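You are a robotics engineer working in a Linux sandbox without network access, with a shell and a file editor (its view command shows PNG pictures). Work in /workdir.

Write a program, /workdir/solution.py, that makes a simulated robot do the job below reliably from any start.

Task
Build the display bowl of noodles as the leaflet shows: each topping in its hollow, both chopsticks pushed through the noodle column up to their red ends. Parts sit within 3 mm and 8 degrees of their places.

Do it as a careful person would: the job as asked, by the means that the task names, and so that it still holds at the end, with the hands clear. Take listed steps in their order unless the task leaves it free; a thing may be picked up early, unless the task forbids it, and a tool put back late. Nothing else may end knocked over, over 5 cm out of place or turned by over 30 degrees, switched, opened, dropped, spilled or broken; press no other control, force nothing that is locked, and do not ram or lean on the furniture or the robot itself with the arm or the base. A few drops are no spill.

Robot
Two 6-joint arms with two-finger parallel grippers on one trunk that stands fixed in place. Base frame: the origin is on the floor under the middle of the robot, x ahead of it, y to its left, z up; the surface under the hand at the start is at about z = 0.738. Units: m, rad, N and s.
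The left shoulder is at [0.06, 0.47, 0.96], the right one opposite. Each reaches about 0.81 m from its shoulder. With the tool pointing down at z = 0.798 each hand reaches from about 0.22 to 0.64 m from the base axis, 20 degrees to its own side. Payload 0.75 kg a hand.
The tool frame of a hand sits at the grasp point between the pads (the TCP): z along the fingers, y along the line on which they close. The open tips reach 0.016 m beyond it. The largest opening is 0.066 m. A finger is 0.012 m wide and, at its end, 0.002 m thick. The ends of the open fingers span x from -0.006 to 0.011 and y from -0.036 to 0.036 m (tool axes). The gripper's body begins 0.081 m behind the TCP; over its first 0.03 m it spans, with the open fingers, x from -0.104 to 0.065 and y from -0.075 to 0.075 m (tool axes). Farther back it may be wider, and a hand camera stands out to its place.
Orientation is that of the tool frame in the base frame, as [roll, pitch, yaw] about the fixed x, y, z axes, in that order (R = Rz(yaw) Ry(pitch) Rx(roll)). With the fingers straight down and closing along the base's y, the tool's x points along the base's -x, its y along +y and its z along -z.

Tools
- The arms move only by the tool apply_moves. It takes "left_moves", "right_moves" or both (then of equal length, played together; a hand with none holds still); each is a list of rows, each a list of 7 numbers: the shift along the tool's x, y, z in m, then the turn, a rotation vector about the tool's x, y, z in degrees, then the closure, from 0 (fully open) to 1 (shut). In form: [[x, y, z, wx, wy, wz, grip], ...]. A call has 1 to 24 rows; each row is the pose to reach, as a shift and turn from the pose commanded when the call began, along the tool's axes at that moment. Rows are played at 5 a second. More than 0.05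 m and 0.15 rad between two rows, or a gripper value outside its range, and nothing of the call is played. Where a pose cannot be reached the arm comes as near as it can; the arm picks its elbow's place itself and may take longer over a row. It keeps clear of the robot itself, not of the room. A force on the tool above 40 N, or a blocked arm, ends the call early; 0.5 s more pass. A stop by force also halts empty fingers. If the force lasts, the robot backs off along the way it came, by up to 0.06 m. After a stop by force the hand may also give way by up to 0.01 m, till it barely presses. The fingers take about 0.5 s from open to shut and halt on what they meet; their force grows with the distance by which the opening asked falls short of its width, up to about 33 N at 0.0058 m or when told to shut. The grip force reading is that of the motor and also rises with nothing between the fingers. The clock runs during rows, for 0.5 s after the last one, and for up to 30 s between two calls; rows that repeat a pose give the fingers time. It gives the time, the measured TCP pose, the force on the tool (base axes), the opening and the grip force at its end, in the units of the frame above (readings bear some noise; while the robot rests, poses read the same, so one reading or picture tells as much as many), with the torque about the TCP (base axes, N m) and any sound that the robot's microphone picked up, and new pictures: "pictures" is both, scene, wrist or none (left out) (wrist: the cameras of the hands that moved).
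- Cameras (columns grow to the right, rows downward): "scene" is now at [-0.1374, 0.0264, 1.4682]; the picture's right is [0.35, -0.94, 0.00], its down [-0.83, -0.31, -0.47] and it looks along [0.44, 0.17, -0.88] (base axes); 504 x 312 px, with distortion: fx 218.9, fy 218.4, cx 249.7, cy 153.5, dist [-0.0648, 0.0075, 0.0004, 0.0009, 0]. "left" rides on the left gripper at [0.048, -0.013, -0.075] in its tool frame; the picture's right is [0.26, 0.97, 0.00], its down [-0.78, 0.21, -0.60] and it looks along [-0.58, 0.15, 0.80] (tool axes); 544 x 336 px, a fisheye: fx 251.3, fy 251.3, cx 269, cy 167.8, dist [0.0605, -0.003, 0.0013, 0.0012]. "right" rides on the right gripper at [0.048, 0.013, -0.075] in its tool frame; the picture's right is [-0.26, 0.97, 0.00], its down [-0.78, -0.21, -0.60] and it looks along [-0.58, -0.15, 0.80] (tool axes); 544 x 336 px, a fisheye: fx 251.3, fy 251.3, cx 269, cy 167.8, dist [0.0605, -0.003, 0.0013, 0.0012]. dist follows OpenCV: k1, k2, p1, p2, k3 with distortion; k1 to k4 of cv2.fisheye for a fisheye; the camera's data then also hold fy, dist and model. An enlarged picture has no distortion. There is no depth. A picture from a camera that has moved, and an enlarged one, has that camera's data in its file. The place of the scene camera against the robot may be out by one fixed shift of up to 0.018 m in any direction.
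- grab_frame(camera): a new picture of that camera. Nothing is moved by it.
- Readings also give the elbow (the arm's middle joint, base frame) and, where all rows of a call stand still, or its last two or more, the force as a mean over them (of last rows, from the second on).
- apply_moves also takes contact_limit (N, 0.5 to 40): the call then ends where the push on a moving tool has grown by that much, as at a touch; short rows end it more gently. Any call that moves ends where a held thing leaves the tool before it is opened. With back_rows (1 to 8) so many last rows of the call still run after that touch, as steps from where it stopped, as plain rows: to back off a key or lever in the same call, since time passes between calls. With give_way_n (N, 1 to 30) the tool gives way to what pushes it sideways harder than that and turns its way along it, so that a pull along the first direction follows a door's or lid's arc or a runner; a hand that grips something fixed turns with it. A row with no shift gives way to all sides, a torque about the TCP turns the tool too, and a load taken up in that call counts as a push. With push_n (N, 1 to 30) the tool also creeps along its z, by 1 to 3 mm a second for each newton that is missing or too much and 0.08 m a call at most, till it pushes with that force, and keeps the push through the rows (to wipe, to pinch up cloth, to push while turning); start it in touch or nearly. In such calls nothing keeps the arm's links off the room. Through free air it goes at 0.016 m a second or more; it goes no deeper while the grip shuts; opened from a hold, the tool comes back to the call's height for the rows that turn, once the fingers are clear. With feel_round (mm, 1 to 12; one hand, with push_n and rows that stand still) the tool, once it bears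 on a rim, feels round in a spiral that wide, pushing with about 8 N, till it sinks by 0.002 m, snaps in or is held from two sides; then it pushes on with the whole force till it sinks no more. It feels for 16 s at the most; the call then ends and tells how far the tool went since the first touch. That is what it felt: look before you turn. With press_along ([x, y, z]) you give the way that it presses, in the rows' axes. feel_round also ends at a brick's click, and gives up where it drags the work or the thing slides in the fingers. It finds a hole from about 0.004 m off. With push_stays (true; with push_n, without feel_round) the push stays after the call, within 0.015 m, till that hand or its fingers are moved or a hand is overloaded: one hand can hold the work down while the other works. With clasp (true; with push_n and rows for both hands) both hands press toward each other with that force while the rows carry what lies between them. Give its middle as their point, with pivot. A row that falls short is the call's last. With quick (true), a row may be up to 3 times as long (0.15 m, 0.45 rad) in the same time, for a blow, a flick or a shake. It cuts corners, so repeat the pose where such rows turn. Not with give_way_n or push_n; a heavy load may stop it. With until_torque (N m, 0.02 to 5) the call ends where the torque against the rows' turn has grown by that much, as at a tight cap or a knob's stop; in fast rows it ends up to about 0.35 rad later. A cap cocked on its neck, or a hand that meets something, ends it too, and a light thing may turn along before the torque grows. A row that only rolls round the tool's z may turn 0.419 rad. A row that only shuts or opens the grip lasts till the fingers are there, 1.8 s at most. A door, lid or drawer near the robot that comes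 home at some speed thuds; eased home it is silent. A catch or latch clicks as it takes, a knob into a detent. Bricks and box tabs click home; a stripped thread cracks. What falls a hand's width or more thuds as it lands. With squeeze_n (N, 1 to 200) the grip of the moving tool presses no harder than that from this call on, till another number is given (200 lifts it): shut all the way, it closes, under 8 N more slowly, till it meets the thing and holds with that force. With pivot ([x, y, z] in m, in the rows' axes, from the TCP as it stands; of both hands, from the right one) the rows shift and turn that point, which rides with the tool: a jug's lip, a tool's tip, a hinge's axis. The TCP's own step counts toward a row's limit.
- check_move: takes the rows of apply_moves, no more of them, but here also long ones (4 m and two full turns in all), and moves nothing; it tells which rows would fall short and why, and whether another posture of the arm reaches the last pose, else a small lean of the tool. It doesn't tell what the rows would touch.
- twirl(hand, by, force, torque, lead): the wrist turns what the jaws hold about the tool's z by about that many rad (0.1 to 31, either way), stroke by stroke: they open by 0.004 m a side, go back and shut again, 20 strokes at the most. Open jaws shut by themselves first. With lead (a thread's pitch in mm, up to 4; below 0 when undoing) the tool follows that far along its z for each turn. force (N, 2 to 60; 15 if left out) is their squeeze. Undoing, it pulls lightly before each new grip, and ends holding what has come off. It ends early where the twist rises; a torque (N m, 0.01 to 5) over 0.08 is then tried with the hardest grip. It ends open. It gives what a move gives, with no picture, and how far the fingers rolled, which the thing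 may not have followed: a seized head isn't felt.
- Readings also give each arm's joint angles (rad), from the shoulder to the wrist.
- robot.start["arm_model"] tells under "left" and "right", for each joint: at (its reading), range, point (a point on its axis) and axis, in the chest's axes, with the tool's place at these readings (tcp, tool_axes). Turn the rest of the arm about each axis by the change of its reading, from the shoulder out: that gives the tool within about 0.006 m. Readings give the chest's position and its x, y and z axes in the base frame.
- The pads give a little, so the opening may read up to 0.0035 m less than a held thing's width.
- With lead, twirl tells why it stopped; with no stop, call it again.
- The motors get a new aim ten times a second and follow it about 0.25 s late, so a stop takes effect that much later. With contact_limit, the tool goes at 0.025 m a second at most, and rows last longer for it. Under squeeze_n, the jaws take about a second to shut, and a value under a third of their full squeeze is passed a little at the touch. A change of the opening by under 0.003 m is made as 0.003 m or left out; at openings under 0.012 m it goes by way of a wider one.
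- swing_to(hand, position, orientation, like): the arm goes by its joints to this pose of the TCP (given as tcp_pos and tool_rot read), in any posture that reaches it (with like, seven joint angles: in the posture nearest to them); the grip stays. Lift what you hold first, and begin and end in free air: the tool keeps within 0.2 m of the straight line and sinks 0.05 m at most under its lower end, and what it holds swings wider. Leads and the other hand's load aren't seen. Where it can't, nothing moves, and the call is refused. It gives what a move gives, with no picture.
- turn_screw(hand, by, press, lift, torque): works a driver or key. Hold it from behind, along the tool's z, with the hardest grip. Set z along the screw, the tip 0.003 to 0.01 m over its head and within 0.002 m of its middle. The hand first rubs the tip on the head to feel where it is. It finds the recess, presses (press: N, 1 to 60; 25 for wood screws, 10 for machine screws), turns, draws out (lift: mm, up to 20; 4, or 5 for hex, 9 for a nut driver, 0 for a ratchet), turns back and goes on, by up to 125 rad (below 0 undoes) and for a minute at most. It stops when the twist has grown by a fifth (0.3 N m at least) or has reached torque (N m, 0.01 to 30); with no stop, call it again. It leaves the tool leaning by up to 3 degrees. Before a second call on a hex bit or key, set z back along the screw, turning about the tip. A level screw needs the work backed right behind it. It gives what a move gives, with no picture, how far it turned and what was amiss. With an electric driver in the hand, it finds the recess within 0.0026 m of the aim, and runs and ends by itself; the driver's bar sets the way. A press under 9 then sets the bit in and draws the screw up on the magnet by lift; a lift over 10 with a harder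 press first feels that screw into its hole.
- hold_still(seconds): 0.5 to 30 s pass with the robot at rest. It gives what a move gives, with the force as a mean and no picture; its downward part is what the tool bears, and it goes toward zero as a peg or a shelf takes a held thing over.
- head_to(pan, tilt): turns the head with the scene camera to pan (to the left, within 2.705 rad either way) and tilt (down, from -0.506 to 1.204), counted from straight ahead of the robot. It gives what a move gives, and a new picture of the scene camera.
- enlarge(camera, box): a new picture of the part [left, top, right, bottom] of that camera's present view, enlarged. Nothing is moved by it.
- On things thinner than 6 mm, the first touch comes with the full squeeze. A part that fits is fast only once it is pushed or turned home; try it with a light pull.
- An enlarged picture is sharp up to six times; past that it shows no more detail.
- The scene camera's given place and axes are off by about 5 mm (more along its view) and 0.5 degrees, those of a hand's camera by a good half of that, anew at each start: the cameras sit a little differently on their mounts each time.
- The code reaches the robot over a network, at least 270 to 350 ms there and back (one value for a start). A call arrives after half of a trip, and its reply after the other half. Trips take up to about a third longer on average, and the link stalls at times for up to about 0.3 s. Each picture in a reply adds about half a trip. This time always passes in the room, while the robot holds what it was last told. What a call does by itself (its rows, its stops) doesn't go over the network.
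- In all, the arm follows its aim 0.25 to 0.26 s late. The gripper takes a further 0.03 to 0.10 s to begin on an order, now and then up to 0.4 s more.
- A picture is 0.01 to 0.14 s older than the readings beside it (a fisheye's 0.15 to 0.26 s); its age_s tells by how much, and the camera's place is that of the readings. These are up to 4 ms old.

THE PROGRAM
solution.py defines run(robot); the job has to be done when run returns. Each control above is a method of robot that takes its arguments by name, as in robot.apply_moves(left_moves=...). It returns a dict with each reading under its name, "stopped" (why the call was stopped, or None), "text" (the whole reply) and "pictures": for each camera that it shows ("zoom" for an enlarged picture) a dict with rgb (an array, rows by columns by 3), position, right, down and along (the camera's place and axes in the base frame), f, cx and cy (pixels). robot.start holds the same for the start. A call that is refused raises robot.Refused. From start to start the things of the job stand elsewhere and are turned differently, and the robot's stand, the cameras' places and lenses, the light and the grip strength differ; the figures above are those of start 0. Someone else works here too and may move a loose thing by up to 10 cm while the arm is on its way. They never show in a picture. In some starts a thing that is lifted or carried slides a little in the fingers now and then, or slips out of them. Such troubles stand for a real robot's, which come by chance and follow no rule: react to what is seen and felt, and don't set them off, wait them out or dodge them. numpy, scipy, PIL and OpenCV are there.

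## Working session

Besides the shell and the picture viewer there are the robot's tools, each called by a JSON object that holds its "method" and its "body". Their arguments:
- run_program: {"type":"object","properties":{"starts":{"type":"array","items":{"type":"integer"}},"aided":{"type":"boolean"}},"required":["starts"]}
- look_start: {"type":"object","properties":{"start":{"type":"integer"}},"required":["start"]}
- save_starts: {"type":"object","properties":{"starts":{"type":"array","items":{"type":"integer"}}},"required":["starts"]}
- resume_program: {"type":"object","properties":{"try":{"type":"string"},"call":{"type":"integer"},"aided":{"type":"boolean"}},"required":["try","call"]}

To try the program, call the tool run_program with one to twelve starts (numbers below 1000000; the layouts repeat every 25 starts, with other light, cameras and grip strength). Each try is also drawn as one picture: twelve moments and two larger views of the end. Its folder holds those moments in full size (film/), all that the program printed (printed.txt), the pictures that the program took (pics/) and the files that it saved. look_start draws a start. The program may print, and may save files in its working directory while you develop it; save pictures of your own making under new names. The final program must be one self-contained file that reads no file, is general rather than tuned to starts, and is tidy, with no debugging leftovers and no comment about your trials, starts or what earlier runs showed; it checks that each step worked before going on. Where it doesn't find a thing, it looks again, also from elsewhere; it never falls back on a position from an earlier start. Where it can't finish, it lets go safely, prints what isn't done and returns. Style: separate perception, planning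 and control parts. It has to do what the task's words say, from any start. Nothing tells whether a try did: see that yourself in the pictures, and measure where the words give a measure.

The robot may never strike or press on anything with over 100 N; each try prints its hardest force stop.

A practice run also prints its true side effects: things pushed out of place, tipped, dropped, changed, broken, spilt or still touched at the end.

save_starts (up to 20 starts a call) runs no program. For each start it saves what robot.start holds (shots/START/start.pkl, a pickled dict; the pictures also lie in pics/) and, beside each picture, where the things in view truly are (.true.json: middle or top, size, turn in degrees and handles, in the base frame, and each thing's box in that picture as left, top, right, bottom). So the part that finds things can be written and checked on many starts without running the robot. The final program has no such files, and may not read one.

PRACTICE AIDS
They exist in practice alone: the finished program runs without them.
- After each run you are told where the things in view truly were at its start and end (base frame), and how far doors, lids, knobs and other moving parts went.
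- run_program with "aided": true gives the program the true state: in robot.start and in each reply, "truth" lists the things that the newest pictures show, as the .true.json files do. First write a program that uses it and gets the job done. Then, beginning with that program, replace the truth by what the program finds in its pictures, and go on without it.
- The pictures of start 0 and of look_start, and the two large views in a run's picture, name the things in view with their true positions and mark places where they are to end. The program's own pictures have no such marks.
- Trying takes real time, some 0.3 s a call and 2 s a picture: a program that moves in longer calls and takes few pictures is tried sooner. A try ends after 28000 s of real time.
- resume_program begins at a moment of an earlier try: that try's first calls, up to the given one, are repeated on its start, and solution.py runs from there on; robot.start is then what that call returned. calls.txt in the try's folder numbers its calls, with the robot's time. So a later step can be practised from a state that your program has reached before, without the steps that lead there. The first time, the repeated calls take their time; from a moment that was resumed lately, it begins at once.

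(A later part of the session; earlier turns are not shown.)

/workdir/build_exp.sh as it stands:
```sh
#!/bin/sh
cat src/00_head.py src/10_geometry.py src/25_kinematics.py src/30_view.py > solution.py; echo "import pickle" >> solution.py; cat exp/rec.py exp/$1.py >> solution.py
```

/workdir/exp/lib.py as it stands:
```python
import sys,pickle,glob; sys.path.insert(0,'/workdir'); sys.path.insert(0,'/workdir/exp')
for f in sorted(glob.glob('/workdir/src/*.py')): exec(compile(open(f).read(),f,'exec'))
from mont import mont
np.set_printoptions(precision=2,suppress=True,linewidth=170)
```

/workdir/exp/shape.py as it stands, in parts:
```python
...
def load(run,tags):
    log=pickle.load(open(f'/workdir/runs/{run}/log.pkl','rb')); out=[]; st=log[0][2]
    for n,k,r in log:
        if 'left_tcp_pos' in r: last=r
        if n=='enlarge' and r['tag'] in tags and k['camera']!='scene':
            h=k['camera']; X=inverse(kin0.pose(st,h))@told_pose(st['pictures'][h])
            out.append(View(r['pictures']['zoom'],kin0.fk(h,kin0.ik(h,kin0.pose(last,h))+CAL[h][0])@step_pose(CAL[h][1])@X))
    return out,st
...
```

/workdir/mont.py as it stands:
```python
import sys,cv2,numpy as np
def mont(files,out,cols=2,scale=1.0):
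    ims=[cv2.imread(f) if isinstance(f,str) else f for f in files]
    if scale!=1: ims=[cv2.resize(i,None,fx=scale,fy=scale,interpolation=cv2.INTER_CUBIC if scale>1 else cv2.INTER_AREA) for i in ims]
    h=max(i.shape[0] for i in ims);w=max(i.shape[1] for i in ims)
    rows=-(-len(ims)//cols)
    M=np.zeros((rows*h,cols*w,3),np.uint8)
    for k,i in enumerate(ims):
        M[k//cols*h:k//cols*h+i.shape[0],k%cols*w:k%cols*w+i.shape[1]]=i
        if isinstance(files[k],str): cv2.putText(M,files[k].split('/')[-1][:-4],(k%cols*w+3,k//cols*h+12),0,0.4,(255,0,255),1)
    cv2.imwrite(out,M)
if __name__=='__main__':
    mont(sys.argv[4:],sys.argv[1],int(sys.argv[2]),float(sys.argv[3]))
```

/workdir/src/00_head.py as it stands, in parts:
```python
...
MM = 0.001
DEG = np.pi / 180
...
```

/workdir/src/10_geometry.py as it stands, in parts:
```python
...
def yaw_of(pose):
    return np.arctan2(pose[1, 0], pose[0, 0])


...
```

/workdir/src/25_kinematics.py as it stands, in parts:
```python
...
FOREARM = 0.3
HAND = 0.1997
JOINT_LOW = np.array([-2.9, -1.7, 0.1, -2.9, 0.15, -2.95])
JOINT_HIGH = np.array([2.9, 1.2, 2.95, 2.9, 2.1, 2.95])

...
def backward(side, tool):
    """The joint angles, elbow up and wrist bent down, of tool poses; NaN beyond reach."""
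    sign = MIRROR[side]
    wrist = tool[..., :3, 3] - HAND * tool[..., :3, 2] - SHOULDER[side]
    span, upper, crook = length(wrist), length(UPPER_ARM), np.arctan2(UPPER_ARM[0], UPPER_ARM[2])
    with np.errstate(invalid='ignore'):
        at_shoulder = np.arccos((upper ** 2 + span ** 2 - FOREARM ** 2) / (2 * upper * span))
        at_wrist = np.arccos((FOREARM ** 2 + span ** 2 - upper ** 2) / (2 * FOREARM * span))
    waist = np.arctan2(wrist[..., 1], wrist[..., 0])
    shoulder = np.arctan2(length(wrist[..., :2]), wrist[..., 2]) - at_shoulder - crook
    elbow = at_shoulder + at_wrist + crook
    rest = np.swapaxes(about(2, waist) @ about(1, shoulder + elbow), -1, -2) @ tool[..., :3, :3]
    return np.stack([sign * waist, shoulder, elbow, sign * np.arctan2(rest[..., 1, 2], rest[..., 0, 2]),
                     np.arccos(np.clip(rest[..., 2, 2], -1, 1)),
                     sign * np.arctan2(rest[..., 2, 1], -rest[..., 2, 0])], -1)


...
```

```bash
cd /workdir && ls runs | tail -30; ls runs/010_start0 runs/010_start0/film; python3 -c "
import pickle
log=pickle.load(open('runs/010_start0/log.pkl','rb'))
n,k,r=log[1]; print(n,k); print({a:b for a,b in r.items() if a not in ('truth','pictures')})
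print(log[0][2]['truth'])
print({a:(b if a!='rgb' else b.shape) for a,b in log[0][2]['pictures']['left'].items()})
"
```

```text
002_start1
003_start1
004_start1
005_start7
006_start7
007_start7
008_start7
009_start10
009_start17
009_start7
010_start0
010_start11
010_start13
010_start15
010_start16
010_start17
010_start18
010_start2
010_start3
010_start4
010_start5
010_start8
runs/010_start0:
calls.txt
film
film.png
log.pkl
pics
printed.txt
solution.py

runs/010_start0/film:
00_0s.png
01_6s.png
02_8s.png
03_8s.png
04_13s.png
05_18s.png
06_23s.png
07_29s.png
08_34s.png
09_34s.png
10_39s.png
11_43s.png
swing_to {'hand': 'left', 'position': [np.float64(0.25), np.float64(0.55), np.float64(1.05)], 'orientation': [np.float64(3.141592653589793), np.float64(2.220446049250313e-16), np.float64(3.141592653589793)]}
{'stopped': None, 'text': 'time: 2.3\nleft_tcp_pos: [0.2503, 0.5497, 1.0474]\nleft_tool_rot: [-3.133, -0.009, -3.141]\nleft_force: [7.6, 2.9, 4.2]\nleft_moment: [-0.21, 0.29, 0.02]\nleft_gripper_width: 0.066\nleft_grasp_force: 0.1\nleft_joint angles: [-0.4, -0.499, 0.0, 2.086, 0.003, 1.567, -0.401]\nleft_elbow: [-0.024, 0.4339, 1.2521]\nright_tcp_pos: [0.3447, -0.0746, 1.0316]\nright_tool_rot: [-3.128, -0.009, -3.138]\nright_force: [-0.4, -0.6, -0.6]\nright_moment: [0.15, 0.03, 0.04]\nright_gripper_width: 0.066\nright_grasp_force: 0.1\nright_joint angles: [0.948, 0.485, 0.0, 0.974, 0.0, 1.7, 0.942]\nright_elbow: [0.172, -0.314, 1.198]\nchest position: [0.0, 0.0001, 0.96]\nchest axes: [[1.0, 0.0, 0.0], [0.0, 1.0, 0.0], [0.0, 0.0, 1.0]]\nhead pan, tilt: [0.361, 1.082]', 'time': 2.3, 'left_tcp_pos': [0.2503, 0.5497, 1.0474], 'left_tool_rot': [-3.133, -0.009, -3.141], 'left_force': [7.6, 2.9, 4.2], 'left_moment': [-0.21, 0.29, 0.02], 'left_gripper_width': 0.066, 'left_grasp_force':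 0.1, 'left_joint angles': [-0.4, -0.499, 0.0, 2.086, 0.003, 1.567, -0.401], 'left_elbow': [-0.024, 0.4339, 1.2521], 'right_tcp_pos': [0.3447, -0.0746, 1.0316], 'right_tool_rot': [-3.128, -0.009, -3.138], 'right_force': [-0.4, -0.6, -0.6], 'right_moment': [0.15, 0.03, 0.04], 'right_gripper_width': 0.066, 'right_grasp_force': 0.1, 'right_joint angles': [0.948, 0.485, 0.0, 0.974, 0.0, 1.7, 0.942], 'right_elbow': [0.172, -0.314, 1.198], 'chest position': [0.0, 0.0001, 0.96], 'chest axes': [[1.0, 0.0, 0.0], [0.0, 1.0, 0.0], [0.0, 0.0, 1.0]], 'head pan, tilt': [0.361, 1.082], 'tag': None}
[{'name': 'red display bowl', 'centre': [0.474, 0.082, 0.78], 'size': [0.27, 0.27, 0.085], 'yaw': 80.0, 'tilt': 0, 'foot_top_z': [0.738, 0.823]}, {'name': 'plastic pork slice', 'centre': [0.301, 0.304, 0.746], 'size': [0.049, 0.049, 0.016], 'yaw': -176.0, 'tilt': 0, 'foot_top_z': [0.738, 0.754]}, {'name': 'plastic pork slice', 'centre': [0.43, 0.375, 0.746], 'size': [0.049, 0.049, 0.016], 'yaw': -58.0, 'tilt': 0, 'foot_top_z': [0.738, 0.754]}, {'name': 'plastic pork slice', 'centre': [0.285, 0.459, 0.746], 'size': [0.049, 0.049, 0.016], 'yaw': -4.0, 'tilt': 0, 'foot_top_z': [0.738, 0.754]}, {'name': 'plastic egg half', 'centre': [0.451, 0.288, 0.747], 'size': [0.05, 0.036, 0.018], 'yaw': 123.0, 'tilt': 0, 'foot_top_z': [0.738, 0.756]}, {'name': 'plastic egg half', 'centre': [0.454, 0.548, 0.747], 'size': [0.05, 0.036, 0.018], 'yaw': 28.0, 'tilt': 0, 'foot_top_z': [0.738, 0.756]}, {'name': 'plastic fish cake', 'centre': [0.351, 0.423, 0.746], 'size': [0.029, 0.029, 0.016], 'yaw': -89.0, 'tilt': 0, 'foot_top_z': [0.738, 0.754]}, {'name': 'plastic fish cake', 'centre': [0.386, 0.586, 0.746], 'size': [0.029, 0.029, 0.016], 'yaw': -51.0, 'tilt': 0, 'foot_top_z': [0.738, 0.754]}, {'name': 'plastic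 mushroom', 'centre': [0.619, 0.395, 0.748], 'size': [0.035, 0.035, 0.021], 'yaw': 133.0, 'tilt': 0, 'foot_top_z': [0.738, 0.759]}, {'name': 'plastic sweetcorn heap', 'centre': [0.241, -0.057, 0.746], 'size': [0.041, 0.041, 0.016], 'yaw': 156.0, 'tilt': 0, 'foot_top_z': [0.738, 0.754]}, {'name': 'plastic butter cube', 'centre': [0.213, -0.284, 0.746], 'size': [0.016, 0.016, 0.016], 'yaw': 86.0, 'tilt': 0, 'foot_top_z': [0.738, 0.754]}, {'name': 'plastic spring onion heap', 'centre': [0.303, -0.173, 0.746], 'size': [0.032, 0.032, 0.016], 'yaw': 148.0, 'tilt': 0, 'foot_top_z': [0.738, 0.754]}, {'name': 'plastic bamboo shoot', 'centre': [0.252, 0.111, 0.746], 'size': [0.04, 0.015, 0.017], 'yaw': -42.0, 'tilt': 0, 'foot_top_z': [0.738, 0.755]}, {'name': 'plastic bamboo shoot', 'centre': [0.388, -0.167, 0.746], 'size': [0.04, 0.015, 0.017], 'yaw': -106.0, 'tilt': 0, 'foot_top_z': [0.738, 0.755]}, {'name': 'plastic seaweed sheet', 'centre': [0.524, 0.312, 0.776], 'size': [0.042, 0.004, 0.068], 'yaw': -90.0, 'tilt': 0, 'foot_top_z': [0.742, 0.81]}, {'name': 'plastic seaweed sheet', 'centre': [0.524, 0.392, 0.776], 'size': [0.042, 0.004, 0.068], 'yaw': -90.0, 'tilt': 0, 'foot_top_z': [0.742, 0.81]}]
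{'position': array([0.2434, 0.188 , 1.1786]), 'right': array([-0.2552,  0.9668,  0.0135]), 'down': array([0.7813, 0.198 , 0.5919]), 'along': array([ 0.5695,  0.1616, -0.8059]), 'f': 251.3, 'cx': 269.0, 'cy': 167.8, 'fy': 251.3, 'dist': array([ 0.0605, -0.003 ,  0.0013,  0.0012]), 'model': 'fisheye', 'age_s': 0.195, 'rgb': (336, 544, 3)}
```

View /workdir/start0/pics/000_scene.png

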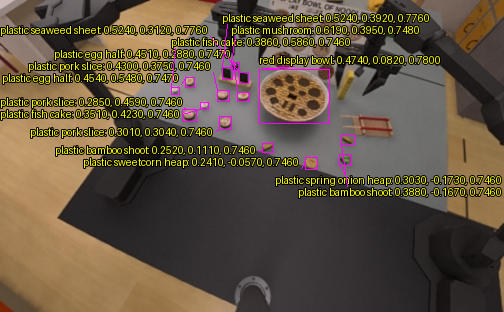

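```bash
cd /workdir && python3 - <<'EOF'
import re
p='src/25_kinematics.py'; s=open(p).read()
s=s.replace('''    """The joint angles, elbow up and wrist bent down, of tool poses; NaN beyond reach."""''','''    """The joint angles, elbow up and wrist bent down, of tool poses; stretched out beyond reach."""''')
s=s.replace('''    with np.errstate(invalid='ignore'):
        at_shoulder = np.arccos((upper ** 2 + span ** 2 - FOREARM ** 2) / (2 * upper * span))
        at_wrist = np.arccos((FOREARM ** 2 + span ** 2 - upper ** 2) / (2 * FOREARM * span))
''','''    span = np.clip(span, 0.05, upper + FOREARM - 1 * MM)
    at_shoulder = np.arccos((upper ** 2 + span ** 2 - FOREARM ** 2) / (2 * upper * span))
    at_wrist = np.arccos((FOREARM ** 2 + span ** 2 - upper ** 2) / (2 * FOREARM * span))
''')
s=s.replace('''JOINT_LOW = np.array([-2.9, -1.7, 0.1, -2.9, 0.15, -2.95])
JOINT_HIGH = np.array([2.9, 1.2, 2.95, 2.9, 2.1, 2.95])''','''JOINT_LOW = np.array([-2.9, -1.7, 0.4, -2.9, 0.15, -3.0])
JOINT_HIGH = np.array([2.9, 1.2, 2.85, 2.9, 2.1, 3.0])''')
open(p,'w').write(s)
EOF
python3 -c "
import pickle
log=pickle.load(open('runs/010_start0/log.pkl','rb'))
for j in log[0][2]['arm_model']['right']['joints'] if 'joints' in log[0][2]['arm_model']['right'] else [log[0][2]['arm_model']['right']]: print(j)
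print([r['right_gripper_width'] for n,k,r in pickle.load(open('runs/009_start7/log.pkl','rb')) if 'right_gripper_width' in r][::6])
"
python3 - <<'EOF'
exec(open('/workdir/exp/lib.py').read())
SC=pickle.load(open('/workdir/exp/scenes.pkl','rb'))
for s,d in SC.items(): print(s,d['bowl'][:3,3],round(yaw_of(d['bowl'])/DEG))
EOF
```

```text
{'at': [0.94719, 0.48468, 0.0, 0.97389, -0.00017, 1.69978, 0.94248], 'range': [[-3.05433, 3.05433], [-1.81514, 1.22173], [0.0, 0.0], [0.03491, 3.10669], [-3.05433, 3.05433], [-1.8326, 2.19911], [-3.05433, 3.05433]], 'point': [[0.06, -0.47, -0.0481], [0.06, -0.47, 0.0], [0.06, -0.47, 0.0], [0.1724, -0.3138, 0.2377], [0.2885, -0.1524, 0.2601], [0.3465, -0.0718, 0.2713], [0.3455, -0.0732, 0.1665]], 'axis': [[0.0, 0.0, 1.0], [-0.8117, 0.584, 0.0], [0.0, 0.0, 0.0], [-0.8117, 0.584, 0.0], [0.5804, 0.8066, 0.1119], [-0.8117, 0.5841, -0.0003], [-0.0096, -0.0138, -0.9999]], 'slides': [False, False, False, False, False, False, False], 'tcp': [0.3447, -0.0745, 0.0715], 'tool_axes': [[-1.0, -0.0037, 0.0089], [-0.0038, 0.9999, -0.0138], [-0.0088, -0.0138, -0.9999]]}
[0.0661, 0.0661, 0.0661, 0.0661, 0.0661, 0.0661, 0.0661, 0.0661, 0.0661, 0.0661, 0.0661, 0.0661, 0.0661, 0.0661, 0.0661, 0.0661, 0.0, 0.0, 0.0, 0.0, 0.0, 0.0, 0.0, 0.0, 0.0, 0.0, 0.0, 0.0, 0.0, 0.0, 0.0, 0.0661, 0.0661, 0.0661, 0.0661, 0.0661, 0.0661, 0.0661, 0.0661, 0.0661, 0.0661, 0.0661, 0.0661, 0.0661, 0.0661, 0.0661]
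0 [0.47 0.08 0.81] 80
2 [0.44 0.02 0.82] 176
3 [ 0.57 -0.01  0.8 ] -168
4 [0.49 0.05 0.82] -87
5 [ 0.47 -0.04  0.81] -98
8 [0.43 0.11 0.8 ] -93
11 [0.4  0.03 0.81] 91
13 [ 0.58 -0.17  0.81] 103
15 [ 0.44 -0.12  0.81] -85
16 [ 0.5  -0.04  0.82] -93
17 [0.44 0.09 0.81] -90
18 [ 0.5  -0.01  0.82] -93
```

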